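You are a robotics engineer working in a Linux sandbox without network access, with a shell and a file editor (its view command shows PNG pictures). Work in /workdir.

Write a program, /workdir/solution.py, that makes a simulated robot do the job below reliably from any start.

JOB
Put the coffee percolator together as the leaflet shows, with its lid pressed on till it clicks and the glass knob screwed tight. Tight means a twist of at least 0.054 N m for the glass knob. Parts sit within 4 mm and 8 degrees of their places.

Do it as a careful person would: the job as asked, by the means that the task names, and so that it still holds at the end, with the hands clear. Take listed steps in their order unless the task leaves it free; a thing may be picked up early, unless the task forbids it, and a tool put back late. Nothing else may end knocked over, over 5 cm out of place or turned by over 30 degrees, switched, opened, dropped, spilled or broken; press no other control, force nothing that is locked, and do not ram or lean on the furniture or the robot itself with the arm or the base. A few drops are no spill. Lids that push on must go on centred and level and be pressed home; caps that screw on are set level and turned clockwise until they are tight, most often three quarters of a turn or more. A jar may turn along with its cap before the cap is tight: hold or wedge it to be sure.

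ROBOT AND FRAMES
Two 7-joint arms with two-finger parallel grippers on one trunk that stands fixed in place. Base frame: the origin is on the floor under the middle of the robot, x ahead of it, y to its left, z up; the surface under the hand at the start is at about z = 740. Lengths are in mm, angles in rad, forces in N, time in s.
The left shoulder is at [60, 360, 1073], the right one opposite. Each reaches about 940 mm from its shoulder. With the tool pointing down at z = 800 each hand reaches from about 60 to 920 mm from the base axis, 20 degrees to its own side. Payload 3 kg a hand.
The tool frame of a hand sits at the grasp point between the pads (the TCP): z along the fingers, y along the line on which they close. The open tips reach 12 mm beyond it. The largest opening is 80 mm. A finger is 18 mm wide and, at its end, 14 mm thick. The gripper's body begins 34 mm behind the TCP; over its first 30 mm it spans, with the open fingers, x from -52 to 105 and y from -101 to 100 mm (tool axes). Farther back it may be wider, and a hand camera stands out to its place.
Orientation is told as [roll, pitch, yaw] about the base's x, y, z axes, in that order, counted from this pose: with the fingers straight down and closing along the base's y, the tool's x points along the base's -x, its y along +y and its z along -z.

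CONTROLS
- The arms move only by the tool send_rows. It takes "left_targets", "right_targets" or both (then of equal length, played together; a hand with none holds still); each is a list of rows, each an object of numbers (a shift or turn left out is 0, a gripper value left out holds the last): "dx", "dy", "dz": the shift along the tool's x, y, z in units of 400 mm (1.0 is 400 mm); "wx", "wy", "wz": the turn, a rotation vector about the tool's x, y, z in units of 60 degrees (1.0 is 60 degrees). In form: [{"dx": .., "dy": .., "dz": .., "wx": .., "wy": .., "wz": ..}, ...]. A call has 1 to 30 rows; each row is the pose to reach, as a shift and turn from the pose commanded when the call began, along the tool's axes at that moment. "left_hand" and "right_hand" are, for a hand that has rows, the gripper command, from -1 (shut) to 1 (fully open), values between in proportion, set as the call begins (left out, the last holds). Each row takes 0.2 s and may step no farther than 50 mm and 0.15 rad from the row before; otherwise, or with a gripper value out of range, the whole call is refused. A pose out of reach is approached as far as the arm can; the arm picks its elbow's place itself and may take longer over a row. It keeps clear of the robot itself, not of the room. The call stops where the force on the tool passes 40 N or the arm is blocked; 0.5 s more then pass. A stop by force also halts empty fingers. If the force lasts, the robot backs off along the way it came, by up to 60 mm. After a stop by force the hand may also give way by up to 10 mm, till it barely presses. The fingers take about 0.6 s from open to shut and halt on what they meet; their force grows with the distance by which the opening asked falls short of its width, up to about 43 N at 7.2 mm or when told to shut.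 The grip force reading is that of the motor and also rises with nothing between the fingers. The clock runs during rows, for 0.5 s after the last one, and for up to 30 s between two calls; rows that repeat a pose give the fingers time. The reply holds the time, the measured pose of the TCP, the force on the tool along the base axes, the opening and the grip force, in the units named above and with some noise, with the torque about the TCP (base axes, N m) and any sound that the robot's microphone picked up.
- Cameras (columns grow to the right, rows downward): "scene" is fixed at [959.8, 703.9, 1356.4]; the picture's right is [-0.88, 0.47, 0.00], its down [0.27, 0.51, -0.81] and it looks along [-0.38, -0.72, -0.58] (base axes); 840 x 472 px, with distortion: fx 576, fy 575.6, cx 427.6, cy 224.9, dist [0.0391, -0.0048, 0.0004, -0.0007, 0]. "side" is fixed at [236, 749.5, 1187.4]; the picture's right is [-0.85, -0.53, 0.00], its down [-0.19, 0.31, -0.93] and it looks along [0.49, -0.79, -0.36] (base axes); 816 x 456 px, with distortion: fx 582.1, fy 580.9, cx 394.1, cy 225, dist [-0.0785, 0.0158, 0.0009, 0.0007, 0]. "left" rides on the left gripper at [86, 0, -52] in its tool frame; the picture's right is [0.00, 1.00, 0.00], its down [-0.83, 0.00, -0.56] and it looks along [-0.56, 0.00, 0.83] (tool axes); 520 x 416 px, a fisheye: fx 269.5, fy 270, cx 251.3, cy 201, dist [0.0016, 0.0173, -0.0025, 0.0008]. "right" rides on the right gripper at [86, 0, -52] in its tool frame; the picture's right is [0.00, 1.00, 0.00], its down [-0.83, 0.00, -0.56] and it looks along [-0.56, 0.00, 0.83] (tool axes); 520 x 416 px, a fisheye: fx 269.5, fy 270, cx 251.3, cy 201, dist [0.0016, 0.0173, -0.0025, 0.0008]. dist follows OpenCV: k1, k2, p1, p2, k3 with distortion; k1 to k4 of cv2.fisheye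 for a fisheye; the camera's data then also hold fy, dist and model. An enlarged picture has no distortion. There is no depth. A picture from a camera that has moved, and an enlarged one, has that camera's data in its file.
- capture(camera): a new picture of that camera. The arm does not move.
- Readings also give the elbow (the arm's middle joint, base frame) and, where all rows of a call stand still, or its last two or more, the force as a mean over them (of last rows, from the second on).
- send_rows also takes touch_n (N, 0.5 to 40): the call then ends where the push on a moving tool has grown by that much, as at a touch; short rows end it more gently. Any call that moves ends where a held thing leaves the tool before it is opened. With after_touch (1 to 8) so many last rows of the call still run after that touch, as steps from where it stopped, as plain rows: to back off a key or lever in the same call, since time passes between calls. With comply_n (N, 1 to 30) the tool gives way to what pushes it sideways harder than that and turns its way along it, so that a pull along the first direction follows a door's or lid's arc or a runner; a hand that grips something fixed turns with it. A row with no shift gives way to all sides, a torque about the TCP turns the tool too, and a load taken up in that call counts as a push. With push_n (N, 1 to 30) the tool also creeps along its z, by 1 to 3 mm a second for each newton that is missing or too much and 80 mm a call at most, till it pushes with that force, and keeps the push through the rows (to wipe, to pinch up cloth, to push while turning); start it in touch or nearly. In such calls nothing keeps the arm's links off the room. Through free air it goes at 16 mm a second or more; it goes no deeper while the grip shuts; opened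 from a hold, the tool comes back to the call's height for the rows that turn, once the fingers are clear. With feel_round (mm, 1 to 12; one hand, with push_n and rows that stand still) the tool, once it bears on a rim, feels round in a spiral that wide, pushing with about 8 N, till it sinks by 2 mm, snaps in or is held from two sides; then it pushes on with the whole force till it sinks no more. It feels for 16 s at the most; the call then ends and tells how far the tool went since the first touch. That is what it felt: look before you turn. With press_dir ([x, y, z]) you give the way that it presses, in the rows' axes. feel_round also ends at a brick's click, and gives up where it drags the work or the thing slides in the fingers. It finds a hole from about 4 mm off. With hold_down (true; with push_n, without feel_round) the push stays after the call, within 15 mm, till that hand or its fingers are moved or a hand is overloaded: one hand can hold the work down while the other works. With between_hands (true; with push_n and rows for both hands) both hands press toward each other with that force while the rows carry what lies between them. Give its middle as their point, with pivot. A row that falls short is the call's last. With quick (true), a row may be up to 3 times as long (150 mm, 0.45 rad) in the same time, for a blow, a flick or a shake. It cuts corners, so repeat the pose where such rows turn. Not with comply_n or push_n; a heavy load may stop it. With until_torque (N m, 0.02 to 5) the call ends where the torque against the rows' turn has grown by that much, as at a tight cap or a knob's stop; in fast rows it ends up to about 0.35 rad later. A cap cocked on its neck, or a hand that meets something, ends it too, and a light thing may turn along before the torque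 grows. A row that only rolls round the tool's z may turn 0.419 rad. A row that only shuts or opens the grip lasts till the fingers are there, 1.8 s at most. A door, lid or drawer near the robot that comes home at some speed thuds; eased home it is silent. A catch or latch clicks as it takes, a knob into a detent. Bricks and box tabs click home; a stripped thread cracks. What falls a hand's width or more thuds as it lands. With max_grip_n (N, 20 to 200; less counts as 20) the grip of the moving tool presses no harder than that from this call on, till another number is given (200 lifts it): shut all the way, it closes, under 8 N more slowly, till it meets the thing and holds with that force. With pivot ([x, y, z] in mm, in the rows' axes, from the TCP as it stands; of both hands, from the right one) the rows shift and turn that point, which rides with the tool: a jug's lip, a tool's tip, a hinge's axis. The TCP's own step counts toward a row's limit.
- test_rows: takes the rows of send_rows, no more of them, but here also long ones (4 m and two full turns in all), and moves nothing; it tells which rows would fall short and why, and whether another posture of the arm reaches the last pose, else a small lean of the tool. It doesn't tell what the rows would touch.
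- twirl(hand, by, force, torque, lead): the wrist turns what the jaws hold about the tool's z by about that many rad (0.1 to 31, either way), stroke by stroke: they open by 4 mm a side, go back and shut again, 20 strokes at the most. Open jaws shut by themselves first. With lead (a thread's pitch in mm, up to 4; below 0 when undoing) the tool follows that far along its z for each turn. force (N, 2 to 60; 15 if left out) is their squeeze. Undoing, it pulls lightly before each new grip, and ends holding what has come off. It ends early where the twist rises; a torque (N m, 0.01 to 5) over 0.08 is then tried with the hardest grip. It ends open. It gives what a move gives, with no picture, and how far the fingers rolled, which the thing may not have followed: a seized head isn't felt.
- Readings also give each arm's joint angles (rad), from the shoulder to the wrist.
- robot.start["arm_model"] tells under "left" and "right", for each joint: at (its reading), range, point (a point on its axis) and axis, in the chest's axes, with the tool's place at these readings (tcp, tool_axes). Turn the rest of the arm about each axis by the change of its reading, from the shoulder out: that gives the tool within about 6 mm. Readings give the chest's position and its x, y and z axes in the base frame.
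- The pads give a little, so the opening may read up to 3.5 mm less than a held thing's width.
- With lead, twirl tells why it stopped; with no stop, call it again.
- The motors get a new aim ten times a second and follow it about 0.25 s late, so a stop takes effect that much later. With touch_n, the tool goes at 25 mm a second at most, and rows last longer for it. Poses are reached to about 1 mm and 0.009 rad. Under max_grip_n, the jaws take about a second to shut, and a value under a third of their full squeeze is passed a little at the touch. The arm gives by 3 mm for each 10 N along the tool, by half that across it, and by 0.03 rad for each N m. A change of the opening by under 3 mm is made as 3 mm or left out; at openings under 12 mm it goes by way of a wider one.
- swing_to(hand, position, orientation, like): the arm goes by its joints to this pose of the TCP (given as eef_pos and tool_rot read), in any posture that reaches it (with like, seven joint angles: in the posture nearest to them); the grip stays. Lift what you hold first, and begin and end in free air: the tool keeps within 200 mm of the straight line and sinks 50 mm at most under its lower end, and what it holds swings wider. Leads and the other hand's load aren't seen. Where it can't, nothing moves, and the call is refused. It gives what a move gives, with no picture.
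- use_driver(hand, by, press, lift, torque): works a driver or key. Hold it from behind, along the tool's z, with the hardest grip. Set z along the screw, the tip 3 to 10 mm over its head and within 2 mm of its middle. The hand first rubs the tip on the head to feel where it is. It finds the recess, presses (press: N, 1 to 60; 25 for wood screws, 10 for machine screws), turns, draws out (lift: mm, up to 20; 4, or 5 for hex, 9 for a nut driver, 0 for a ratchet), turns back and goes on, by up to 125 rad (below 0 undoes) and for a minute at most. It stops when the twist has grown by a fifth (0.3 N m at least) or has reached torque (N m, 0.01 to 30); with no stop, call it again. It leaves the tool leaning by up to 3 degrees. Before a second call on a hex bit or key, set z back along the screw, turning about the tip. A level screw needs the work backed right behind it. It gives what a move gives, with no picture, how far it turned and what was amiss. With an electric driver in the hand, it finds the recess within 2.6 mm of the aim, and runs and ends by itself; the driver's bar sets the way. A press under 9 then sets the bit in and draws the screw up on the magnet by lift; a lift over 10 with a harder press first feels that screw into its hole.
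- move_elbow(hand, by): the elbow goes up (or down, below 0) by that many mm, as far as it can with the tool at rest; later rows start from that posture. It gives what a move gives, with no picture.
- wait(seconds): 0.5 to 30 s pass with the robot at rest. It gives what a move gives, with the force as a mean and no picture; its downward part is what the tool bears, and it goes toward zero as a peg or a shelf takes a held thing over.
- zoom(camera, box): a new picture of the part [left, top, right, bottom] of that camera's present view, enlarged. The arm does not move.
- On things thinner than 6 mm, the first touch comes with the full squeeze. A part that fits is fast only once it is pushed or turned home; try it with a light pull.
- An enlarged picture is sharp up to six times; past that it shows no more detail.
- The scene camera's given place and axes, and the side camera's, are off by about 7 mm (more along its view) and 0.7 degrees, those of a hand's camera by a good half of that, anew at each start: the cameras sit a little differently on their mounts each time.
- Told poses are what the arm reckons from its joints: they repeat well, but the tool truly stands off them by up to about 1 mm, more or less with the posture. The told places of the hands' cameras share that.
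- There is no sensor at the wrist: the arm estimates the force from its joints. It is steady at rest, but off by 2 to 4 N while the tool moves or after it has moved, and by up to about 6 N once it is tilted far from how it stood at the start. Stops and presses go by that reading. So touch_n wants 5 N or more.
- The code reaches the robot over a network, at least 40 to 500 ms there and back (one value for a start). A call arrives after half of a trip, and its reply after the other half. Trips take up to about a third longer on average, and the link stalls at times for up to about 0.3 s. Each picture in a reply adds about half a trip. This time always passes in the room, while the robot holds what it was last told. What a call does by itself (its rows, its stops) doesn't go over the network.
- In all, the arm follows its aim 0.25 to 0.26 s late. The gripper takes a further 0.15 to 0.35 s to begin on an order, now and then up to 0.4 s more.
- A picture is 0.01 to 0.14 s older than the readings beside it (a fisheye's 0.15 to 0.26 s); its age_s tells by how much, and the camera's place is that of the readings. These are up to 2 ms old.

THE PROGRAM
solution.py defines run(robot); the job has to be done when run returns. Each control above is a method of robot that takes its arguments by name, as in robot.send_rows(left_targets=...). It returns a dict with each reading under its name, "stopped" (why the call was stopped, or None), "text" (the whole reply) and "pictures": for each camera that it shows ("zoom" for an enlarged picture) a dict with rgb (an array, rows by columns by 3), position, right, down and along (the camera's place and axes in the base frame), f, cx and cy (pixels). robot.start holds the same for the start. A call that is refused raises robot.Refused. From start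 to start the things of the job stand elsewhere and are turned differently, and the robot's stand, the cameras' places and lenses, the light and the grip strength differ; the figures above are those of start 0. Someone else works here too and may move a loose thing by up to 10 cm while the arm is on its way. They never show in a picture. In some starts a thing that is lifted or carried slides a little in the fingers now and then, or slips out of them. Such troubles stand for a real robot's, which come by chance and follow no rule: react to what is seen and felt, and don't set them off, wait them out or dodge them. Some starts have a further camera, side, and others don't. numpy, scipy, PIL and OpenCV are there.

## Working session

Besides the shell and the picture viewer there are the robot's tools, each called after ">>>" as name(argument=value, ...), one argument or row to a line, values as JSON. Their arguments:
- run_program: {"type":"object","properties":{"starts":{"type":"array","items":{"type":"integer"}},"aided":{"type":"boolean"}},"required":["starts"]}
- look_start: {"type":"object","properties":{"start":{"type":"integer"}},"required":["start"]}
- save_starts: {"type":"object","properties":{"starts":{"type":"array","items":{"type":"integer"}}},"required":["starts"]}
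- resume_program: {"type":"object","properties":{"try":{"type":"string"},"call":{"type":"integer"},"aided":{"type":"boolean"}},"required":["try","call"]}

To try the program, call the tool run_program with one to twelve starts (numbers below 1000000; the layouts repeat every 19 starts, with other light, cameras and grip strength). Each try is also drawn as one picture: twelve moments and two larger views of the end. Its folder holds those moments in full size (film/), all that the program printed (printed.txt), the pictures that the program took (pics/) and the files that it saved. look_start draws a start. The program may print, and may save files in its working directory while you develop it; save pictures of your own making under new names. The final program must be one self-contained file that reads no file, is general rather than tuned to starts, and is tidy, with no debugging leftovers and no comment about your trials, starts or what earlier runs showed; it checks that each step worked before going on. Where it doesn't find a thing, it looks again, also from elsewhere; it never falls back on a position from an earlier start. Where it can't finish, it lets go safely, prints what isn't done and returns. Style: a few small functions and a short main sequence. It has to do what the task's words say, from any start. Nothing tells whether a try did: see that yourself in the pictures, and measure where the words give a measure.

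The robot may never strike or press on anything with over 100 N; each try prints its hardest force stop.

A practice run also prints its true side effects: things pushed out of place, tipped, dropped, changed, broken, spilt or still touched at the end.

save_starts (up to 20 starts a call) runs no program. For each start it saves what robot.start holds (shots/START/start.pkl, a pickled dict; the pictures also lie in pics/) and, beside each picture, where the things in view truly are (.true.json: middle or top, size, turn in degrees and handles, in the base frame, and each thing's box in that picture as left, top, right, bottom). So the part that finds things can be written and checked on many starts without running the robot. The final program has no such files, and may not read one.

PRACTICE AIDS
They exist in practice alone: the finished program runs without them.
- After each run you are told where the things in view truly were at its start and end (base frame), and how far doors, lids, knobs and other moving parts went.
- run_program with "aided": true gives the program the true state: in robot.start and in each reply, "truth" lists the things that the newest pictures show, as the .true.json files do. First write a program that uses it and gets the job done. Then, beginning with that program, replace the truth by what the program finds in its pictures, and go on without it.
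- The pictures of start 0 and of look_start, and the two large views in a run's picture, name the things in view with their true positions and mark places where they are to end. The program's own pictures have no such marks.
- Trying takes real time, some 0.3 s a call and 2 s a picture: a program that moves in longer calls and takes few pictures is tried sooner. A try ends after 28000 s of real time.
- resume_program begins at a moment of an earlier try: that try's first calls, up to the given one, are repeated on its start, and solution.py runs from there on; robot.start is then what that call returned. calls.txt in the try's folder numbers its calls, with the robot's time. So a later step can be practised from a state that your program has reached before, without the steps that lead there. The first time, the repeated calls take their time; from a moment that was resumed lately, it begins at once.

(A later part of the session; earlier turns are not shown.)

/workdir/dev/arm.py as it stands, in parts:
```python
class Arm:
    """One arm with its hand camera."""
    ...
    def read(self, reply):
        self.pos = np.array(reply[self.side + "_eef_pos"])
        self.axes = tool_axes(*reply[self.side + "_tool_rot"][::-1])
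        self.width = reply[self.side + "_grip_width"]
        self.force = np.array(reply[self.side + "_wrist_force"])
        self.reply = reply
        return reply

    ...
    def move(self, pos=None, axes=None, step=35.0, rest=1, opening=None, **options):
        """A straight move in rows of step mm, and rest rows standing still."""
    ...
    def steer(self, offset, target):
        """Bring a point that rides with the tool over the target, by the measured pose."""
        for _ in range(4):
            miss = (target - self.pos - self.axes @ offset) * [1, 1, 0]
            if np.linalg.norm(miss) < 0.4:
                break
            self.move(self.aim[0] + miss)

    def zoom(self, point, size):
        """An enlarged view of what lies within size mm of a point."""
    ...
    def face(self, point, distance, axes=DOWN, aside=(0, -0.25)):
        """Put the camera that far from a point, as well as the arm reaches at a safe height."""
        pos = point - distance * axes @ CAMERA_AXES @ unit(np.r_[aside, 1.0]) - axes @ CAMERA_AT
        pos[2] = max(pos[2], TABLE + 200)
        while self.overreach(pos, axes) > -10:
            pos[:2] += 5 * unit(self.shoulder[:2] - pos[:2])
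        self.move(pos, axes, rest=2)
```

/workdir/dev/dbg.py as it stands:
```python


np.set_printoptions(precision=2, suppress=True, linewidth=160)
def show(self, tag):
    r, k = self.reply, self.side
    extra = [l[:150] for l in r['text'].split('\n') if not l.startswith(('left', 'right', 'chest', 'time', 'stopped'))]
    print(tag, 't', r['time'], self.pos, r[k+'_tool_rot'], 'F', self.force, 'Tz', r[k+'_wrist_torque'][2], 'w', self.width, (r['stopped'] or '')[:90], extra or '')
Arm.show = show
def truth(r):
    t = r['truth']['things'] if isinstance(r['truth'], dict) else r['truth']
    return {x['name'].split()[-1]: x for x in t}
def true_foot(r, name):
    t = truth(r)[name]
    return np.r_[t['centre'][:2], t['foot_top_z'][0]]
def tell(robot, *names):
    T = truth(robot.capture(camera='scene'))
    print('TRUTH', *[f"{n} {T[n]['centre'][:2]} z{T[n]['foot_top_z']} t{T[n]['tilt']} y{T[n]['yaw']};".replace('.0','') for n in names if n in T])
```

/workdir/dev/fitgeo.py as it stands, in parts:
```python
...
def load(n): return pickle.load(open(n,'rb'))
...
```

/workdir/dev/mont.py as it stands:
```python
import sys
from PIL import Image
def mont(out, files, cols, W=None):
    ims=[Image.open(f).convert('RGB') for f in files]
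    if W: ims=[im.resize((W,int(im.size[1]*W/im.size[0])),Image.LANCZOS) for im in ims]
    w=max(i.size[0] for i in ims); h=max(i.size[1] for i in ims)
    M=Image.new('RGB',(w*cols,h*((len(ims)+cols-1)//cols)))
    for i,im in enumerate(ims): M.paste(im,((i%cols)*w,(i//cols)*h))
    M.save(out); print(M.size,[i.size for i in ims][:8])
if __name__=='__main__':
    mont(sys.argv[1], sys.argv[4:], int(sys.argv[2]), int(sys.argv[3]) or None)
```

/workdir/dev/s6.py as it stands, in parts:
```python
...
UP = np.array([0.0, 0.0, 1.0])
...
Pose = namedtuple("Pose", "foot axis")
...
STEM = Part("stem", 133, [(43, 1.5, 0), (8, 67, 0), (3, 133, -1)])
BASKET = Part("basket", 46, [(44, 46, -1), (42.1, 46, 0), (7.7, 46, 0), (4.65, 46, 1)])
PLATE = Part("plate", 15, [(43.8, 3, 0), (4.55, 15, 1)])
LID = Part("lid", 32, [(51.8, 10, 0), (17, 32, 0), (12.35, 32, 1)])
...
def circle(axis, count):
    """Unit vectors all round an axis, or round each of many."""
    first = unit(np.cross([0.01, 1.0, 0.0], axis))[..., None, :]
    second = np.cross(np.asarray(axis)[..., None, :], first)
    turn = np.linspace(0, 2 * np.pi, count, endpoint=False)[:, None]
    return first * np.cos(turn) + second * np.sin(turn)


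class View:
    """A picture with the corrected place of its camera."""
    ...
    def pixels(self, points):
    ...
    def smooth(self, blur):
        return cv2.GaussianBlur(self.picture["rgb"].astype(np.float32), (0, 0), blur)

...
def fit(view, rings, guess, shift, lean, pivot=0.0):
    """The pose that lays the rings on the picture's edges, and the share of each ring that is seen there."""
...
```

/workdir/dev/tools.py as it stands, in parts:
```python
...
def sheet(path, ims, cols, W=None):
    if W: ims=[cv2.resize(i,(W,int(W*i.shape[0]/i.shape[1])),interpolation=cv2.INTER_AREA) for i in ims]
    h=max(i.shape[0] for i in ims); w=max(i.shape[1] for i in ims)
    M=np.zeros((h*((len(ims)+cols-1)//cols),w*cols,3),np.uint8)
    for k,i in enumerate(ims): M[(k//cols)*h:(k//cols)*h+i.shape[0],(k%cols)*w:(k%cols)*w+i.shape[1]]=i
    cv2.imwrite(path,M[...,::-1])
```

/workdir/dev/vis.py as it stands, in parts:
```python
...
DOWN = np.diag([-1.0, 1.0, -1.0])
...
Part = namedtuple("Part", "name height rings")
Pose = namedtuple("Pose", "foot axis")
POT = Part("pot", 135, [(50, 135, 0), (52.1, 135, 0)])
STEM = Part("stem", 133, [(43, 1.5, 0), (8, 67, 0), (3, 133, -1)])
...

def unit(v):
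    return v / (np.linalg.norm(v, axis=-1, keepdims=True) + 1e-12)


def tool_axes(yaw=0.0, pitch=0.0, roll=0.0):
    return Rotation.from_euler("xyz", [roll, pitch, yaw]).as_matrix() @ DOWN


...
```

View /workdir/dev/a.png

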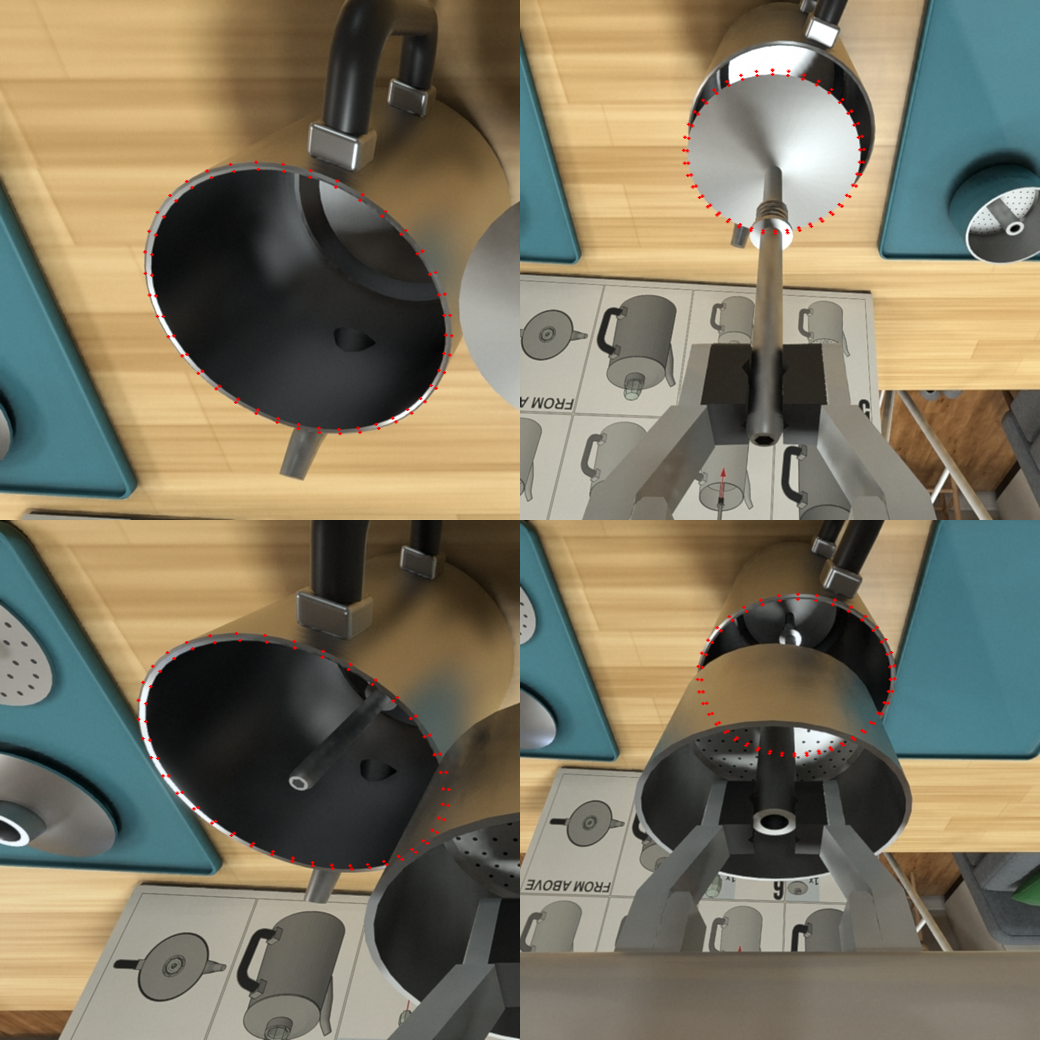

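>>> run_program(
  starts=[0,5],
  aided=true,
)

```text
start 0: the program ran to its end; ended at 129 s after 112 calls; force stops 0; side effects: none; picture: runs/007_start0/film.png
truly, at the start (base frame, mm): percolator pot middle [632.0, 116.0, 807.0], turned 159.0 degrees; pump stem middle [636.0, 326.0, 810.0], turned -91.0 degrees; coffee basket middle [760.0, 324.0, 767.0], turned -91.0 degrees; spreader plate middle [630.0, -162.0, 751.0], turned -95.0 degrees; percolator lid middle [756.0, -207.0, 760.0], turned -95.0 degrees; glass knob middle [630.0, -259.0, 761.0], turned -95.0 degrees; lid tray middle [695.0, -202.0, 745.0], turned -95.0 degrees; percolator leaflet middle [968.0, 3.0, 873.0], turned -95.0 degrees; pump tray middle [698.0, 325.0, 745.0], turned -91.0 degrees
truly, at the end (base frame, mm): percolator pot middle [632.0, 116.0, 807.0], turned 159.0 degrees; pump stem middle [622.0, 273.0, 810.0], turned -91.0 degrees; coffee basket middle [760.0, 324.0, 767.0], turned -91.0 degrees; spreader plate middle [630.0, -162.0, 751.0], turned -95.0 degrees; percolator lid middle [756.0, -207.0, 760.0], turned -95.0 degrees; glass knob middle [630.0, -259.0, 761.0], turned -95.0 degrees; pump tray middle [698.0, 325.0, 745.0], turned -91.0 degrees

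start 5: the program ran to its end; ended at 149 s after 112 calls; force stops 0; side effects: none; picture: runs/007_start5/film.png
truly, at the start (base frame, mm): percolator pot middle [653.0, 19.0, 807.0], turned -3.0 degrees; pump stem middle [580.0, 338.0, 810.0], turned -95.0 degrees; coffee basket middle [704.0, 328.0, 767.0], turned -95.0 degrees; spreader plate middle [589.0, -174.0, 751.0], turned -89.0 degrees; percolator lid middle [719.0, -207.0, 760.0], turned -89.0 degrees; glass knob middle [417.0, -203.0, 757.0], turned 142.0 degrees; lid tray middle [658.0, -208.0, 745.0], turned -89.0 degrees; pump tray middle [642.0, 333.0, 745.0], turned -95.0 degrees
truly, at the end (base frame, mm): percolator pot middle [653.0, 19.0, 807.0], turned -3.0 degrees; pump stem middle [580.0, 338.0, 810.0], turned -95.0 degrees; coffee basket middle [704.0, 328.0, 767.0], turned -95.0 degrees; spreader plate middle [589.0, -174.0, 751.0], turned -89.0 degrees; percolator lid middle [719.0, -207.0, 760.0], turned -89.0 degrees; glass knob middle [417.0, -203.0, 757.0], turned 142.0 degrees; pump tray middle [642.0, 333.0, 745.0], turned -95.0 degrees; lid tray middle [658.0, -208.0, 745.0], turned -89.0 degrees
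```

```bash
cd /workdir; cat > dev/t_cal.py <<'EOF'
import sys,pickle; sys.path.insert(0,'dev')
import s6 as S; from s6 import *
P={p.name:p for p in (STEM,BASKET,PLATE,LID)}
for st in (0,5):
    D=pickle.load(open(f'runs/007_start{st}/cal.pkl','rb')); O=[]
    for side,name,F,pos,axes,p in D:
        v=View(p); rings=P[name].rings if name!='stem' else [P[name].rings[0],P[name].rings[2]]
        pose,sh=fit(v,rings,Pose(F,UP),(15,15,15),0.02)
        O.append((side,name,F,pos,axes,v.origin,v.axes,(pose.foot-v.origin)@v.axes,pose.axis@v.axes,sh))
    pickle.dump(O,open(f'dev/obs{st}.pkl','wb'))
EOF
time python3 dev/t_cal.py; cat > dev/t_cal2.py <<'EOF'
import sys,pickle; sys.path.insert(0,'dev')
from s6 import *
np.set_printoptions(precision=2,suppress=True,linewidth=170)
for st in (0,5):
    O=pickle.load(open(f'dev/obs{st}.pkl','rb'))
    if st==0: print([(i,o[3].round().tolist(),o[9].round(1).tolist()) for i,o in enumerate(O) if o[1]=='stem'][:6])
    for side in ('right','left'):
        ob=[o for o in O if o[0]==side and o[9][0]>0.8]; names=sorted({o[1] for o in ob})
        def res(x):
            Rm=Rotation.from_rotvec(x[3:6]/100).as_matrix(); r=[]
            for o in ob:
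                k=names.index(o[1]); y=x[6+4*k:10+4*k]
                r.append(np.r_[o[5]+o[6]@(x[:3]+Rm@o[7]*(1+y[3]/100))-o[2]-y[:3], (o[6]@Rm@o[8])[:2]*100])
            return np.array(r)
        x=least_squares(lambda x:np.r_[(res(x)*[1,1,1,.5,.5]).ravel(),x[8::4]*2],np.zeros(6+4*len(names)),loss='soft_l1').x
        r=res(x); print(st,side,len(ob),'mount',x[:6],dict(zip(names,x[6:].reshape(-1,4))),'rms',r.std(0))
        for n in names: print('    ',n,'mean',r[[o[1]==n for o in ob]].mean(0),'sd',r[[o[1]==n for o in ob]].std(0))
        if st==5 and side=='right':
            for o,e in zip(ob,r):
                if o[1]=='plate': print('      ',o[3].round(),round(np.arctan2(-o[4][1,0],-o[4][0,0]),1),round(np.linalg.norm(o[7])),e)
EOF
python3 dev/t_cal2.py
```

```text
[(33, [619.0, 243.0, 940.0], [0.9, 0.0]), (35, [466.0, 320.0, 1098.0], [1.0, 0.0]), (36, [546.0, 436.0, 949.0], [1.0, 0.0]), (38, [667.0, 261.0, 940.0], [0.1, 0.0]), (39, [454.0, 201.0, 1073.0], [0.2, 0.2]), (41, [553.0, 368.0, 1002.0], [0.1, 0.2])]
0 right 32 mount [-1.81 -0.43  7.61  0.28  0.61  0.15] {'lid': array([ 1.75, -0.85,  0.02,  0.22]), 'plate': array([ 1.02, -0.21, -0.02,  0.3 ])} rms [0.16 0.16 0.19 0.06 0.07]
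     lid mean [ 0.    0.    0.01 -0.12  0.05] sd [0.22 0.2  0.2  0.06 0.05]
     plate mean [-0.    0.   -0.   -0.12  0.06] sd [0.12 0.15 0.18 0.06 0.07]
0 left 10 mount [ 4.03 -2.46  2.53 -0.4   0.07  0.05] {'basket': array([ 1.4 , -0.11,  0.02, -2.48]), 'stem': array([ 1.81,  0.56, -0.02, -2.27])} rms [0.17 0.16 0.15 0.12 0.1 ]
     basket mean [ 0.   -0.    0.01 -0.07  0.12] sd [0.14 0.16 0.16 0.05 0.08]
     stem mean [-0.    0.   -0.03 -0.24  0.12] sd [0.22 0.15 0.14 0.14 0.12]
5 right 33 mount [ 0.1  -1.48  3.15 -0.33 -0.33  0.45] {'lid': array([-0.49, -1.02, -0.01,  0.18]), 'plate': array([-0.84, -1.24,  0.01,  0.33])} rms [0.21 0.25 0.3  0.13 0.13]
     lid mean [ 0.    0.01 -0.   -0.02  0.2 ] sd [0.21 0.27 0.37 0.13 0.06]
     plate mean [ 0.   -0.    0.01 -0.09  0.09] sd [0.21 0.23 0.25 0.12 0.15]
       [ 513. -177.  940.] -0.0 292 [ 0.01 -0.05  0.29 -0.09  0.1 ]
       [ 394.  -13. 1046.] -0.0 476 [ 0.29 -0.32 -0.36 -0.19  0.09]
       [ 553. -115.  992.] -0.0 326 [ 0.16  0.07 -0.21 -0.15  0.01]
       [ 664. -200.  940.] 1.3 271 [ 0.09  0.36 -0.01 -0.03  0.03]
       [ 609. -184. 1163.] 1.3 474 [-0.24 -0.09  0.09  0.23 -0.13]
       [ 652. -246.  980.] 1.3 325 [0.18 0.39 0.1  0.12 0.1 ]
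       [ 616. -110.  940.] -1.3 285 [-0.14  0.07 -0.03  0.01  0.35]
       [ 650.  -56. 1126.] -1.3 475 [ 0.45 -0.56  0.71 -0.22  0.35]
       [ 688. -118.  981.] -1.3 326 [-0.13  0.08  0.02 -0.13  0.39]
       [ 558. -109.  940.] 0.6 265 [-0.24  0.03 -0.16 -0.09 -0.01]
       [ 605. -300. 1136.] 0.6 474 [ 0.03 -0.07  0.25  0.11  0.03]
       [ 484. -240.  946.] 0.6 326 [ 0.07  0.14 -0.29 -0.07 -0.03]
       [ 497. -243.  940.] -0.6 293 [-0.23  0.36 -0.05 -0.37  0.02]
       [ 529. -156. 1149.] -0.6 475 [ 0.34 -0.38 -0.13 -0.05  0.19]
       [557. -25. 939.] -0.6 330 [-0.02  0.04  0.17 -0.13  0.19]
       [ 616. -179.  945.] -0.0 256 [ 0.07  0.21 -0.15 -0.17  0.09]
       [ 415. -233. 1091.] -0.0 475 [-0.18 -0.24 -0.1  -0.03 -0.1 ]
       [ 475. -211.  952.] -0.0 326 [-0.04 -0.01 -0.12 -0.1   0.07]
       [574. -67. 940.] -0.0 285 [-0.06  0.05 -0.14 -0.1   0.18]
       [ 577. -156. 1162.] -0.0 475 [ 0.19 -0.18  0.38 -0.2  -0.18]
       [ 485. -220.  959.] -0.0 326 [-0.41  0.12 -0.36 -0.11  0.09]
       [ 599. -198.  939.] -0.0 256 [-0.17 -0.06  0.26 -0.21  0.23]
5 left 30 mount [-0.62  1.49  4.53  0.02  0.02  0.83] {'basket': array([-1.54, -0.64,  0.04, -2.47]), 'stem': array([-0.93, -0.85, -0.04, -2.27])} rms [0.19 0.21 0.55 0.34 0.37]
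     basket mean [ 0.01  0.    0.01 -0.15  0.13] sd [0.24 0.17 0.38 0.07 0.2 ]
     stem mean [ 0.    0.   -0.    0.06  0.15] sd [0.17 0.23 0.6  0.38 0.41]
real	0m21.054s
user	0m19.413s
sys	0m1.716s
```

```bash
cd /workdir; cat > dev/t_rad.py <<'EOF'
import sys,pickle; sys.path.insert(0,'dev')
import s6 as S; from s6 import *; from tools import *
np.set_printoptions(precision=2,suppress=True,linewidth=170)
ML=np.array([4.03,-2.46,2.53,-0.4,0.07,0.05]); MR=np.array([-1.81,-0.43,7.61,0.28,0.61,0.15])
def profile(v,foot,h,r0,r1,axis=UP):
    rr=np.arange(r0,r1,0.05); pts=foot+h*axis+circle(axis,90)[:,None]*rr[:,None]
    return cv2.remap(v.smooth(0.6),v.pixels(pts).astype(np.float32),None,cv2.INTER_CUBIC).clip(0,255).astype(np.uint8)
ims=[]
for f,m in (('002_start0/pics/032_zoom',ML),('005_start0/pics/031_zoom',ML),('005_start0/pics/054_zoom',ML),('006_start0/pics/038_zoom',ML),('006_start0/pics/057_zoom',ML),('006_start0/pics/074_zoom',ML)):
    v=View(pic('runs/'+f),m); best=[]
    for ri in np.arange(48,51.1,0.5):
        rings=[(ri,135,0),(ri+2.05,135,0)]
        pose,sh=fit(v,rings,Pose(np.array([641,113,740.]),UP),(3,3,1),0.002); best.append((sh.sum(),ri,pose.foot,sh))
    b=min(best,key=lambda b:abs(b[2][2]-740)-b[0]*3); print(f,b[1:],[round(b[2][2]-740,1) for b in best])
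    ims.append(cv2.resize(profile(v,b[2],135,45,55),(300,450)))
sheet('dev/a.png',ims,6)
# stem details
D=pickle.load(open('runs/007_start5/cal.pkl','rb')); m=np.array([-0.62,1.49,4.53,0.02,0.02,0.83])
for side,name,F,pos,axes,p in [d for d in D if d[1]=='stem'][0::3][:6]:
    v=View(p,m); pose,sh=fit(v,[(42,1.5,0)],Pose(F,UP),(5,5,5),0.01)
    out=[]
    for rings in ([(7.8,62,0)],):
        q,s2=fit(v,rings,Pose(pose.foot,UP),(0.2,0.2,8),0); out.append((q.foot-pose.foot,s2))
    print(pose.foot-F,sh,out)
v=View(pic('runs/005_start0/pics/055_zoom'),ML)
for r,sg in ((3,-1),(2.8,-1),(2.6,-1),(2.4,-1),(1.8,1)): print(r,fit(v,[(r,133,sg)],Pose(np.array([640.5,113,744.]),UP),(3,3,0),0))
EOF
python3 dev/t_rad.py
```

```text
002_start0/pics/032_zoom (np.float64(48.0), array([638.94, 113.98, 740.18]), array([1.  , 0.96])) [np.float64(0.2), np.float64(-2.0), np.float64(-4.2), np.float64(-2.8), np.float64(-4.1), np.float64(-6.2), np.float64(-8.1)]
005_start0/pics/031_zoom (np.float64(48.0), array([639.2 , 113.93, 740.11]), array([0.98, 0.99])) [np.float64(0.1), np.float64(-1.9), np.float64(-3.8), np.float64(-2.1), np.float64(0.3), np.float64(-3.5), np.float64(-4.9)]
005_start0/pics/054_zoom (np.float64(48.0), array([638.97, 113.88, 739.51]), array([0.99, 0.99])) [np.float64(-0.5), np.float64(-2.3), np.float64(-0.8), np.float64(-2.3), np.float64(-0.3), np.float64(-4.9), np.float64(-5.4)]
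006_start0/pics/038_zoom (np.float64(48.0), array([639.22, 114.13, 740.14]), array([0.99, 0.8 ])) [np.float64(0.1), np.float64(-1.5), np.float64(-3.4), np.float64(-1.6), np.float64(-3.7), np.float64(-4.5), np.float64(-1.0)]
006_start0/pics/057_zoom (np.float64(48.0), array([639.74, 113.52, 739.84]), array([0.97, 0.98])) [np.float64(-0.2), np.float64(-1.9), np.float64(-3.8), np.float64(-2.3), np.float64(0.0), np.float64(-1.7), np.float64(-5.9)]
006_start0/pics/074_zoom (np.float64(48.0), array([639.38, 114.29, 739.98]), array([0.73, 0.68])) [np.float64(-0.0), np.float64(-1.0), np.float64(-2.0), np.float64(-1.3), np.float64(-1.6), np.float64(-2.4), np.float64(-1.0)]
[-1.32 -0.84  0.16] [0.93] [(array([-0.17, -0.04, -1.31]), array([0.8]))]
[-1.21 -2.29  1.76] [0.73] [(array([ 0.49,  0.13, -1.89]), array([0.8]))]
[-0.86 -0.8   0.1 ] [0.97] [(array([ 0.09,  0.11, -1.57]), array([0.72]))]
[-1.08 -0.65 -0.23] [0.94] [(array([ 0.1 ,  0.1 , -1.63]), array([0.74]))]
[-1.   -0.53 -0.07] [0.97] [(array([-0.04,  0.08, -1.46]), array([0.81]))]
[-1.04 -0.98 -0.13] [0.94] [(array([ 0.05,  0.2 , -2.1 ]), array([0.51]))]
3 (Pose(foot=array([640.14, 113.3 , 744.  ]), axis=array([-0.,  0.,  1.])), array([1.]))
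2.8 (Pose(foot=array([640.  , 113.27, 744.  ]), axis=array([-0., -0.,  1.])), array([0.63]))
2.6 (Pose(foot=array([639.68, 113.3 , 744.  ]), axis=array([-0., -0.,  1.])), array([0.41]))
2.4 (Pose(foot=array([640.72, 113.84, 744.  ]), axis=array([0., 0., 1.])), array([0.4]))
1.8 (Pose(foot=array([640.16, 113.29, 744.  ]), axis=array([-0.,  0.,  1.])), array([1.]))
```

View /workdir/dev/a.png

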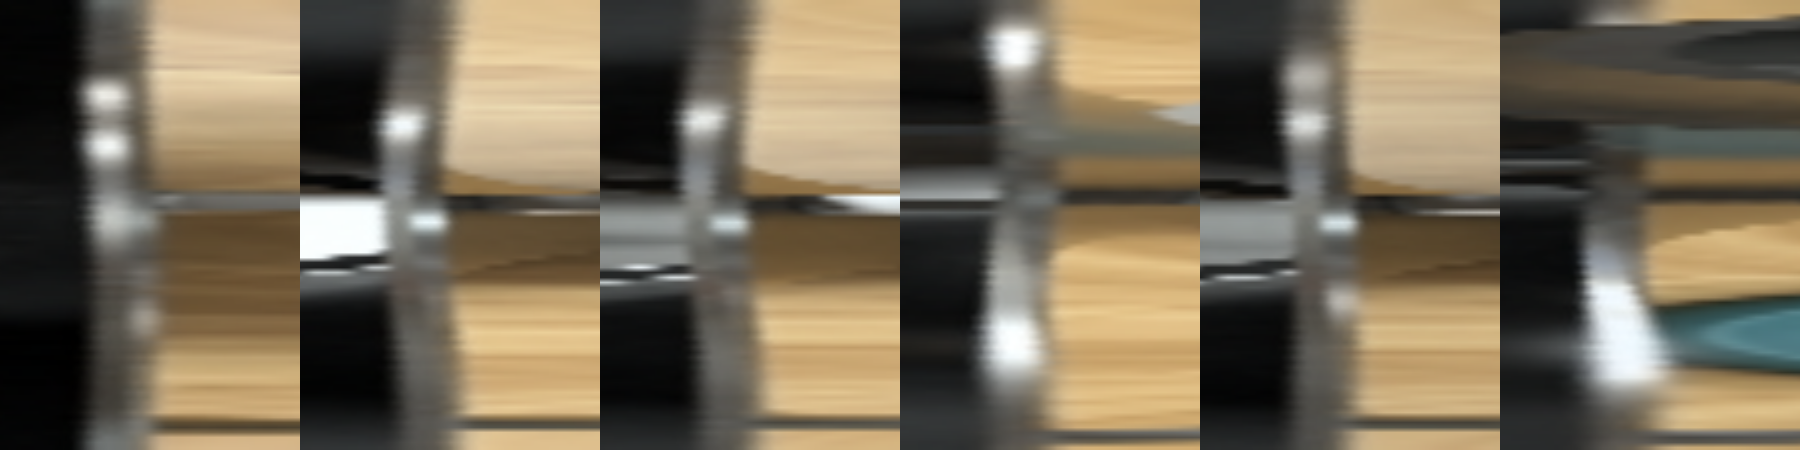

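```bash
cd /workdir; python3 - <<'EOF'
s=open('dev/vis.py').read()
a=s.index('POT = Part'); b=s.index('\n\n\ndef unit')
s=s[:a]+'''POT = Part("pot", 135, [(48, 135, 0), (50.05, 135, 0)])
STEM = Part("stem", 133, [(42, 1.5, 0), (7.8, 61, 0), (3, 133, -1), (1.8, 133, 1)])
BASKET = Part("basket", 46, [(42.9, 46, 0), (41.05, 46, 0), (7.5, 46, 0), (4.55, 46, 1)])
PLATE = Part("plate", 15, [(43.93, 3, 0), (4.55, 15, 1)])
LID = Part("lid", 32, [(51.9, 10, 0), (17.03, 32, 0), (12.38, 32, 1)])'''+s[b:]
open('dev/vis.py','w').write(s)
EOF
cat dev/vis.py dev/vis2.py dev/arm.py dev/dbg.py > solution.py; cat >> solution.py <<'EOF'
def calibrate(arm, part, foot):
    shots = []
    h = part.rings[0][1] * UP
    for yaw, dist, aside in ((0, 220, (0, -0.2)), (1.3, 220, (0.2, -0.2)), (0.6, 360, (-0.3, -0.3)), (-0.6, 360, (0.3, -0.3)), (-1.3, 220, (-0.2, -0.2))):
        arm.face(foot + h, dist, tool_axes(yaw), aside)
        view = View(arm.zoom(foot + h, 72).picture)
        pose, share = fit(view, part.rings, Pose(foot, UP), (15, 15, 15), 0.02)
        shots.append((view, (pose.foot + h[2] * pose.axis - view.origin) @ view.axes, pose.axis @ view.axes))
        print('  cal', part.name, pose.foot, pose.axis * 100, share, arm.reply['stopped'])
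    def errors(x):
        out = [x[:6] * [.1, .1, .05, .4, .4, .4]]
        for v, p, a in shots:
            w = View(v.picture, x[:6])
            out += [(w.origin + w.axes @ p - h - np.r_[x[6:], foot[2]]) / 0.3, (w.axes @ a)[:2] / 0.002]
        return np.concatenate(out)
    x = least_squares(errors, np.r_[np.zeros(6), foot[:2]], loss="soft_l1").x
    arm.mount = x[:6]
    print('mount', part.name, arm.mount, 'foot', x[6:], 'truth', foot, 'res', np.abs(errors(x)).mean())

def run(robot):
    L, R = Arm(robot, 'left'), Arm(robot, 'right')
    F = {n: true_foot(robot.start, n) for n in ('pot','stem','basket','plate','lid','knob')}
    yaw = np.radians(truth(robot.start)['pot']['yaw']); F['pot'] -= 8 * np.array([np.cos(yaw), np.sin(yaw), 0])
    calibrate(R, POT, F['pot'])
    calibrate(R, PLATE, F['plate'])
    R.move([420,-430,1050], DOWN)
    calibrate(L, POT, F['pot'])
    calibrate(L, BASKET, F['basket'])
    KNOB = Part('knob', 34, None)
    potg = F['pot']
    for arm, part, grip, op in ((L, STEM, 121, 30), (L, BASKET, 43, 35), (R, PLATE, 16.5, 35), (R, LID, 34, 55), (R, KNOB, 25, 50)):
        print('-----', part.name)
        r = robot.capture(camera='scene'); foot = true_foot(r, part.name) if part.name in truth(r) else F[part.name]
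        if part.rings:
            arm.face(foot + part.height / 2 * UP, 250)
            view = arm.zoom(foot + part.height / 2 * UP, 75)
            pose, share = fit(view, part.rings, Pose(foot, UP), (10, 10, 4), 0.02)
            print('locate', pose.foot, pose.axis, share, 'truth', foot)
            foot = pose.foot
        arm.move(np.r_[foot[:2], 940], DOWN, opening=op)
        arm.move(foot + (grip + 30) * UP)
        arm.steer(np.zeros(3), foot)
        arm.move(np.r_[arm.aim[0][:2], foot[2] + grip], step=8, touch_n=8)
        arm.move(opening=0, rest=5); arm.show('shut')
        held = Pose((foot - arm.pos) @ arm.axes, UP @ arm.axes)
        arm.move(arm.aim[0] + 30 * UP, step=10)
        arm.move(np.r_[arm.aim[0][:2], 915 + grip + (15 if part is KNOB else 0)], step=25)
        arm.move(np.r_[potg[0], potg[1] + 100 * arm.outward, arm.aim[0][2]], step=25, rest=2)
        view = arm.zoom(potg + 135 * UP, 72)
        if part is KNOB:
            pot, share = fit(view, LID.rings, Pose(potg + 127 * UP, UP), (8, 8, 8), 0.02)
        else:
            pot, share = fit(view, POT.rings, Pose(np.r_[potg[:2], 740], UP), (20, 20, 1), 0.005)
        print('pot', pot.foot, pot.axis, share)
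        target = potg = np.r_[pot.foot[:2], 740]
        if part in (BASKET, PLATE):
            tip, share = fit(view, STEM.rings[2:], Pose(pot.foot + 4 * UP, UP), (4, 4, 0), 0)
            print('tip', tip.foot, share)
            target = tip.foot
        arm.move(np.r_[target[:2], arm.aim[0][2] - 15], step=25, rest=2)
        view = arm.zoom(arm.pos + arm.axes @ held.foot + (part.height * 0.5) * UP, 80 if part.rings else 30)
        if part.rings:
            pose, share = fit(view, part.rings, Pose(arm.pos + arm.axes @ held.foot, arm.axes @ held.axis), (4, 4, 4), 0.1, grip)
            seen = Pose((pose.foot - arm.pos) @ arm.axes, pose.axis @ arm.axes)
            print('held', held.foot, held.axis, 'seen', seen.foot, seen.axis * 100, share)
            held = seen
            p2, share = fit(view, POT.rings, pot, (3, 3, 0.2), 0.002); print('pot again', p2.foot, share)
        arm.move(arm.aim[0] - 15 * UP)
        arm.steer(held.foot, target)
        tell(robot, 'pot', part.name)
        arm.move(arm.aim[0] - 170 * UP * (1 if part is STEM else 0.6), step=6, touch_n=8); arm.show('touch')
        print('foot at', arm.pos + arm.axes @ held.foot - potg)
        tell(robot, 'pot', part.name)
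        if part is LID:
            for n in (10, 20, 28):
                arm.move(rest=8, push_n=n); arm.show('push')
                tell(robot, 'pot', part.name)
        if part is KNOB:
            for k in range(3):
                arm.read(robot.twirl(hand=arm.side, by=6, force=20, torque=0.08, lead=2)); arm.show('twirl')
                tell(robot, 'pot', 'lid', part.name)
            arm.aim = arm.pos, arm.axes
        arm.move(opening=op - 5, rest=5)
        arm.move(np.r_[arm.aim[0][:2], 960], step=15)
        tell(robot, part.name)
        arm.face(potg + 135 * UP, 200); arm.zoom(potg + 135 * UP, 72)
        if part is BASKET: arm.move([420, 430, 1050])
    R.move([420,-430,1050], DOWN)
EOF
```

```text
(no output)
```

>>> run_program(
  starts=[0],
  aided=true,
)

```text
start 0: the program ran to its end; ended at 287 s after 180 calls; force stops 2, the hardest at 58 N; side effects: none; picture: runs/008_start0/film.png
truly, at the start (base frame, mm): percolator pot middle [632.0, 116.0, 807.0], turned 159.0 degrees; pump stem middle [636.0, 326.0, 810.0], turned -91.0 degrees; coffee basket middle [760.0, 324.0, 767.0], turned -91.0 degrees; spreader plate middle [630.0, -162.0, 751.0], turned -95.0 degrees; percolator lid middle [756.0, -207.0, 760.0], turned -95.0 degrees; glass knob middle [630.0, -259.0, 761.0], turned -95.0 degrees; lid tray middle [695.0, -202.0, 745.0], turned -95.0 degrees; percolator leaflet middle [968.0, 3.0, 873.0], turned -95.0 degrees; pump tray middle [698.0, 325.0, 745.0], turned -91.0 degrees
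truly, at the end (base frame, mm): percolator pot middle [746.0, -53.0, 795.0], turned -172.0 degrees; pump stem middle [749.0, 34.0, 784.0], turned 155.0 degrees; coffee basket middle [748.0, 53.0, 783.0], turned 178.0 degrees; spreader plate middle [630.0, -160.0, 751.0], turned -84.0 degrees; percolator lid middle [756.0, -207.0, 760.0], turned -95.0 degrees; glass knob middle [648.0, 126.0, 757.0], turned -166.0 degrees; pump tray middle [698.0, 325.0, 745.0], turned -91.0 degrees
-172; lid [756, -207] z[744, 776] t0 y-95;
touch t 199.9 [646.2 128.2 814.6] [-0.003, -0.002, 0.005] F [ 0.1 -0.5 -0.2] Tz -0.11 w 0.0  ['stops so far: 2, the hardest at 58 N']
foot at [ -0.25  -0.65 -92.85]
TRUTH pot [746, -53] z[692, 897] t97 y-172; lid [756, -207] z[744, 776] t0 y-95;
push t 202.5 [646.  127.6 775.8] [-0.003, -0.002, 0.005] F [ 2.  -0.3 -1.7] Tz 0.01 w 0.0  ['stops so far: 2, the hardest at 58 N']
TRUTH pot [746, -53] z[692, 897] t97 y-172; lid [756, -207] z[744, 776] t0 y-95;
push t 205.0 [646.6 127.6 752.5] [0.0, -0.002, 0.005] F [-7.5 -9.6 20.2] Tz -0.02 w 0.0  ['stops so far: 2, the hardest at 58 N']
TRUTH pot [746, -53] z[692, 897] t97 y-172; lid [756, -207] z[744, 776] t0 y-95;
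push t 207.6 [646.6 127.6 752.5] [0.0, -0.002, 0.005] F [-12.1 -13.4  29.2] Tz -0.01 w 0.0  ['stops so far: 2, the hardest at 58 N']
TRUTH pot [746, -53] z[692, 897] t97 y-172; lid [756, -207] z[744, 776] t0 y-95;
TRUTH lid [756, -207] z[744, 776] t0 y-95;
----- knob
shut t 226.7 [ 630.5 -259.6  768.8] [-0.007, 0.0, 0.007] F [ 1.3  1.3 -0.1] Tz 0.17 w 28.6  ['stops so far: 2, the hardest at 58 N']
pot [647.51 127.16 870.18] [ 0.01 -0.02  1.  ] [0.04 0.13 0.  ]
TRUTH pot [746, -53] z[692, 897] t97 y-172; knob [647, 127] z[897, 931] t0 y-102;
touch t 246.4 [647.7 125.6 820.1] [-0.007, 0.0, 0.007] F [ 1.5 -0.1 -1.5] Tz -0.06 w 28.1  ['stops so far: 2, the hardest at 58 N']
foot at [-0.31 -0.96 55.3 ]
TRUTH pot [746, -53] z[692, 897] t97 y-172; knob [647, 125] z[795, 829] t0 y-102;
twirl t 267.8 [648.4 125.2 817.5] [-0.004, 0.011, 2.093] F [0.  0.5 0.1] Tz -0.04 w 0.3 the grip shut on nothing ['stops so far: 2, the hardest at 58 N', 'fingers rolled: 1.047', 'strokes: 1']
TRUTH pot [746, -53] z[692, 897] t97 y-172; lid [756, -207] z[744, 776] t0 y-95; knob [648, 126] z[740, 774] t0 y-166;
twirl t 270.2 [648.4 125.2 817.6] [-0.004, 0.011, 2.093] F [0.1 0.4 0.2] Tz -0.03 w 0.3 the jaws are shut, and hold nothing ['stops so far: 2, the hardest at 58 N', 'fingers rolled: 0.0', 'strokes: 0']
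TRUTH pot [746, -53] z[692, 897] t97 y-172; lid [756, -207] z[744, 776] t0 y-95; knob [648, 126] z[740, 774] t0 y-166;
twirl t 272.4 [648.3 125.2 817.5] [-0.004, 0.011, 2.093] F [0.  0.5 0. ] Tz -0.04 w 0.3 the jaws are shut, and hold nothing ['stops so far: 2, the hardest at 58 N', 'fingers rolled: 0.0', 'strokes: 0']
TRUTH pot [746, -53] z[692, 897] t97 y-172; lid [756, -207] z[744, 776] t0 y-95; knob [648, 126] z[740, 774] t0 y-166;
TRUTH knob [648, 126] z[740, 774] t0 y-166;
```

```bash
cd /workdir; grep -E '^(mount|locate|pot|tip|held|foot|---|TRUTH (stem|bask|plate))' runs/008_start0/printed.txt | head -36| cut -c1-170
```

```text
mount pot [-1.13 -0.93  9.35  0.29  0.27  0.37] foot [639.38 113.09] truth [639.47 113.13 740.  ] res 2.6882889891294535
mount plate [-1.8  -0.58  7.59  0.29  0.62  0.22] foot [ 630.81 -162.13] truth [ 630. -162.  744.] res 0.35958991332794726
mount pot [ 3.83 -2.26  2.98 -0.32  0.11 -0.21] foot [639.52 113.29] truth [639.47 113.13 740.  ] res 0.9280730430383276
mount basket [ 3.62 -1.93  1.61 -0.3   0.16  0.12] foot [761.22 324.01] truth [760. 324. 744.] res 0.5585250834926155
----- stem
locate [637.23 326.62 744.69] [-0.  0.  1.] [0.96 0.74 1.   1.  ] truth [636. 326. 744.]
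pot [639.31 114.12 741.03] [-0.  0.  1.] [0.97 0.76]
held [ -1.24   0.48 120.81] [ 0. -0. -1.] seen [ -1.42  -0.22 121.13] [  1.16   0.04 -99.99] [0.89 0.58 0.   0.8 ]
pot again [639.17 113.49 740.93] [0.51 0.56]
foot at [ 0.   -0.01  4.37]
TRUTH stem [638, 114] z[744, 877] t0 y-91;
----- basket
locate [761.7  324.18 743.72] [-0.  0.  1.] [1.   0.91 0.52 1.  ] truth [760. 324. 744.]
pot [639.48 113.68 740.25] [-0.  0.  1.] [0.8  0.59]
tip [638.65 114.91 744.25] [1. 1.]
held [-0.67  0.29 41.87] [ 0. -0. -1.] seen [ 0.09 -0.2  41.78] [  -0.4    -0.22 -100.  ] [0.67 0.78 0.81 1.  ]
pot again [639.4  113.32 740.59] [0.47 0.59]
foot at [-0.84  1.6  65.82]
TRUTH basket [638, 115] z[806, 852] t0 y-91;
----- plate
locate [ 630.77 -162.06  744.14] [-0. -0.  1.] [1. 1.] truth [ 630. -162.  744.]
pot [638.53 111.9  740.45] [0. 0. 1.] [0.87 0.72]
tip [638.3  113.23 744.45] [0.77 0.98]
held [-0.11  0.14 16.26] [ 0.  0. -1.] seen [-4.64  3.72 11.49] [  6.34  -7.72 -99.5 ] [0.32 0.22]
pot again [640.14 114.72 740.41] [0.14 0.14]
foot at [  0.46   1.37 114.51]
TRUTH plate [630, -160] z[744, 759] t0 y-84;
----- lid
locate [ 758.17 -207.98  741.76] [-0.02  0.02  1.  ] [0.44 0.   0.  ] truth [ 756. -207.  744.]
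pot [640.67 131.78 739.61] [0. 0. 1.] [0.14 0.13]
held [  0.59   0.62 166.33] [-0. -0. -1.] seen [  6.11   3.46 167.43] [-10.48  -6.28 -99.25] [0.07 0.   0.  ]
pot again [643.91 129.67 739.78] [0.07 0.04]
foot at [ -0.25  -0.65 -92.85]
----- knob
pot [647.51 127.16 870.18] [ 0.01 -0.02  1.  ] [0.04 0.13 0.  ]
foot at [-0.31 -0.96 55.3 ]
```

```bash
cd /workdir; sed -n '/----- plate/,/----- knob/p' runs/008_start0/printed.txt | head -18 | cut -c1-230; sed -n 108,150p runs/008_start0/calls.txt | cut -c1-260 | grep -v -E 'zoom$|capture$' | tr '\n' ';'; ls runs/008_start0/pics | grep -E '^1[1-5].*png' | tr '\n' ' '
```

```text
----- plate
locate [ 630.77 -162.06  744.14] [-0. -0.  1.] [1. 1.] truth [ 630. -162.  744.]
shut t 148.3 [ 630.7 -162.2  760.4] [0.0, 0.002, 0.007] F [0.9 0.  0.6] Tz -0.02 w 14.1  ['stops so far: 1, the hardest at 50 N']
pot [638.53 111.9  740.45] [0. 0. 1.] [0.87 0.72]
tip [638.3  113.23 744.45] [0.77 0.98]
held [-0.11  0.14 16.26] [ 0.  0. -1.] seen [-4.64  3.72 11.49] [  6.34  -7.72 -99.5 ] [0.32 0.22]
pot again [640.14 114.72 740.41] [0.14 0.14]
TRUTH pot [633, 126] z[740, 875] t0 y164; plate [630, -160] z[744, 759] t0 y-84;
touch t 162.1 [634.4 109.5 866. ] [0.002, 0.002, 0.007] F [ 1.2 -1.7  1. ] Tz -0.23 w 0.0 stopped in row 2 (right hand): the force on the tool changed by as much as was asked; the  ['stops so far: 1, the hardest at 50 N']
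foot at [  0.46   1.37 114.51]
TRUTH pot [633, 126] z[740, 875] t0 y164; plate [630, -160] z[744, 759] t0 y-84;
TRUTH plate [630, -160] z[744, 759] t0 y-84;
----- lid
locate [ 758.17 -207.98  741.76] [-0.02  0.02  1.  ] [0.44 0.   0.  ] truth [ 756. -207.  744.]
shut t 184.2 [ 758.1 -208.1  908.1] [-0.003, -0.004, 0.005] F [ 1.2 -0.4 -0.2] Tz -0.12 w 0.0  ['stops so far: 2, the hardest at 58 N']
pot [640.67 131.78 739.61] [0. 0. 1.] [0.14 0.13]
held [  0.59   0.62 166.33] [-0. -0. -1.] seen [  6.11   3.46 167.43] [-10.48  -6.28 -99.25] [0.07 0.   0.  ]
pot again [643.91 129.67 739.78] [0.07 0.04]
108 159.7 s send_rows;109 160.8 s send_rows;111 162.1 s send_rows;113 168.8 s send_rows;114 170.8 s send_rows;116 172.4 s send_rows;119 175.7 s send_rows;121 177.6 s send_rows;122 178.7 s send_rows;123 179.7 s send_rows;124 180.7 s send_rows;125 181.8 s send_rows;126 184.2 s send_rows;127 185.6 s send_rows;128 186.6 s send_rows;129 189.8 s send_rows;131 192.2 s send_rows;133 193.8 s send_rows;134 194.8 s send_rows;136 199.9 s send_rows;138 202.5 s send_rows;140 205.0 s send_rows;142 207.6 s send_rows;144 211.0 s send_rows;145 214.6 s send_rows;147 216.2 s send_rows;150 219.7 s send_rows;110_scene.png 112_zoom.png 123_zoom.png 125_zoom.png 130_scene.png 132_scene.png 136_scene.png 138_zoom.png 139_scene.png 141_zoom.png 152_zoom.png 155_zoom.png 158_scene.png 
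```

```bash
cd /workdir; grep -n -i -E 'stop|force|N' runs/008_start0/calls.txt | grep -v -E 'send_rows$|zoom$|capture$' | head; sed -n 76,108p runs/008_start0/calls.txt | tr '\n' ';'; sed -n '/----- basket/,/----- plate/p' runs/008_start0/printed.txt | grep -E '^(shut|touch)' | cut -c1-260; cd runs/008_start0/pics; python3 - <<'EOF'
import json,glob,numpy as np
for f in sorted(glob.glob('*zoom.json'))[24:36]:
    p=json.load(open(f)); A=np.array([p['right'],p['down'],p['along']]).T
    R=A@np.array([[0, 1, 0], [-0.826, 0, -0.5635], [-0.5635, 0, 0.826]]); print(f,(np.array(p['position'])-R@[86,0,-52]).round())
EOF
python3 ../../../dev/mont.py ../../../dev/a.png 2 700 110_scene.png 123_zoom.png 130_scene.png 139_scene.png
```

```text
76 113.1 s send_rows;77 115.1 s send_rows;78 117.5 s send_rows;79 117.6 s zoom;80 120.0 s send_rows;81 120.1 s zoom;82 121.9 s send_rows;83 122.0 s capture;84 126.2 s send_rows;85 126.4 s capture;86 128.7 s send_rows;87 131.1 s send_rows;88 131.2 s capture;89 132.7 s send_rows;90 132.8 s zoom;91 136.0 s send_rows;92 136.2 s capture;93 139.4 s send_rows;94 139.5 s zoom;95 141.3 s send_rows;96 143.1 s send_rows;97 144.1 s send_rows;98 146.1 s send_rows;99 148.3 s send_rows;100 149.7 s send_rows;101 151.1 s send_rows;102 153.7 s send_rows;103 153.8 s zoom;104 156.2 s send_rows;105 156.3 s zoom;106 157.7 s send_rows;107 158.7 s send_rows;108 159.7 s send_rows;shut t 111.7 [761.2 324.1 785.6] [-0.005, 0.004, -0.003] F [-0.8  0.9  1.2] Tz 0.09 w 13.4  ['stops so far: 1, the hardest at 50 N']
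touch t 126.2 [638.9 115.6 847.6] [-0.003, 0.004, -0.003] F [-1.3  0.2  0.8] Tz 0.05 w 13.4 stopped in row 15 (left hand): the force on the tool changed by as much as was asked; the  ['stops so far: 1, the hardest at 50 N']
086_zoom.json [760. 325. 949.]
096_zoom.json [639. 215. 958.]
098_zoom.json [639. 115. 943.]
108_zoom.json [ 656.  113. 1011.]
112_zoom.json [ 629. -162.  939.]
123_zoom.json [638.  13. 899.]
125_zoom.json [636. 113. 884.]
138_zoom.json [ 655.  112. 1011.]
141_zoom.json [ 758. -207.  942.]
152_zoom.json [636.  11. 947.]
155_zoom.json [637. 130. 931.]
171_zoom.json [ 654.  128. 1010.]
(1400, 1400) [(700, 393), (700, 700), (700, 393), (700, 393)]
```

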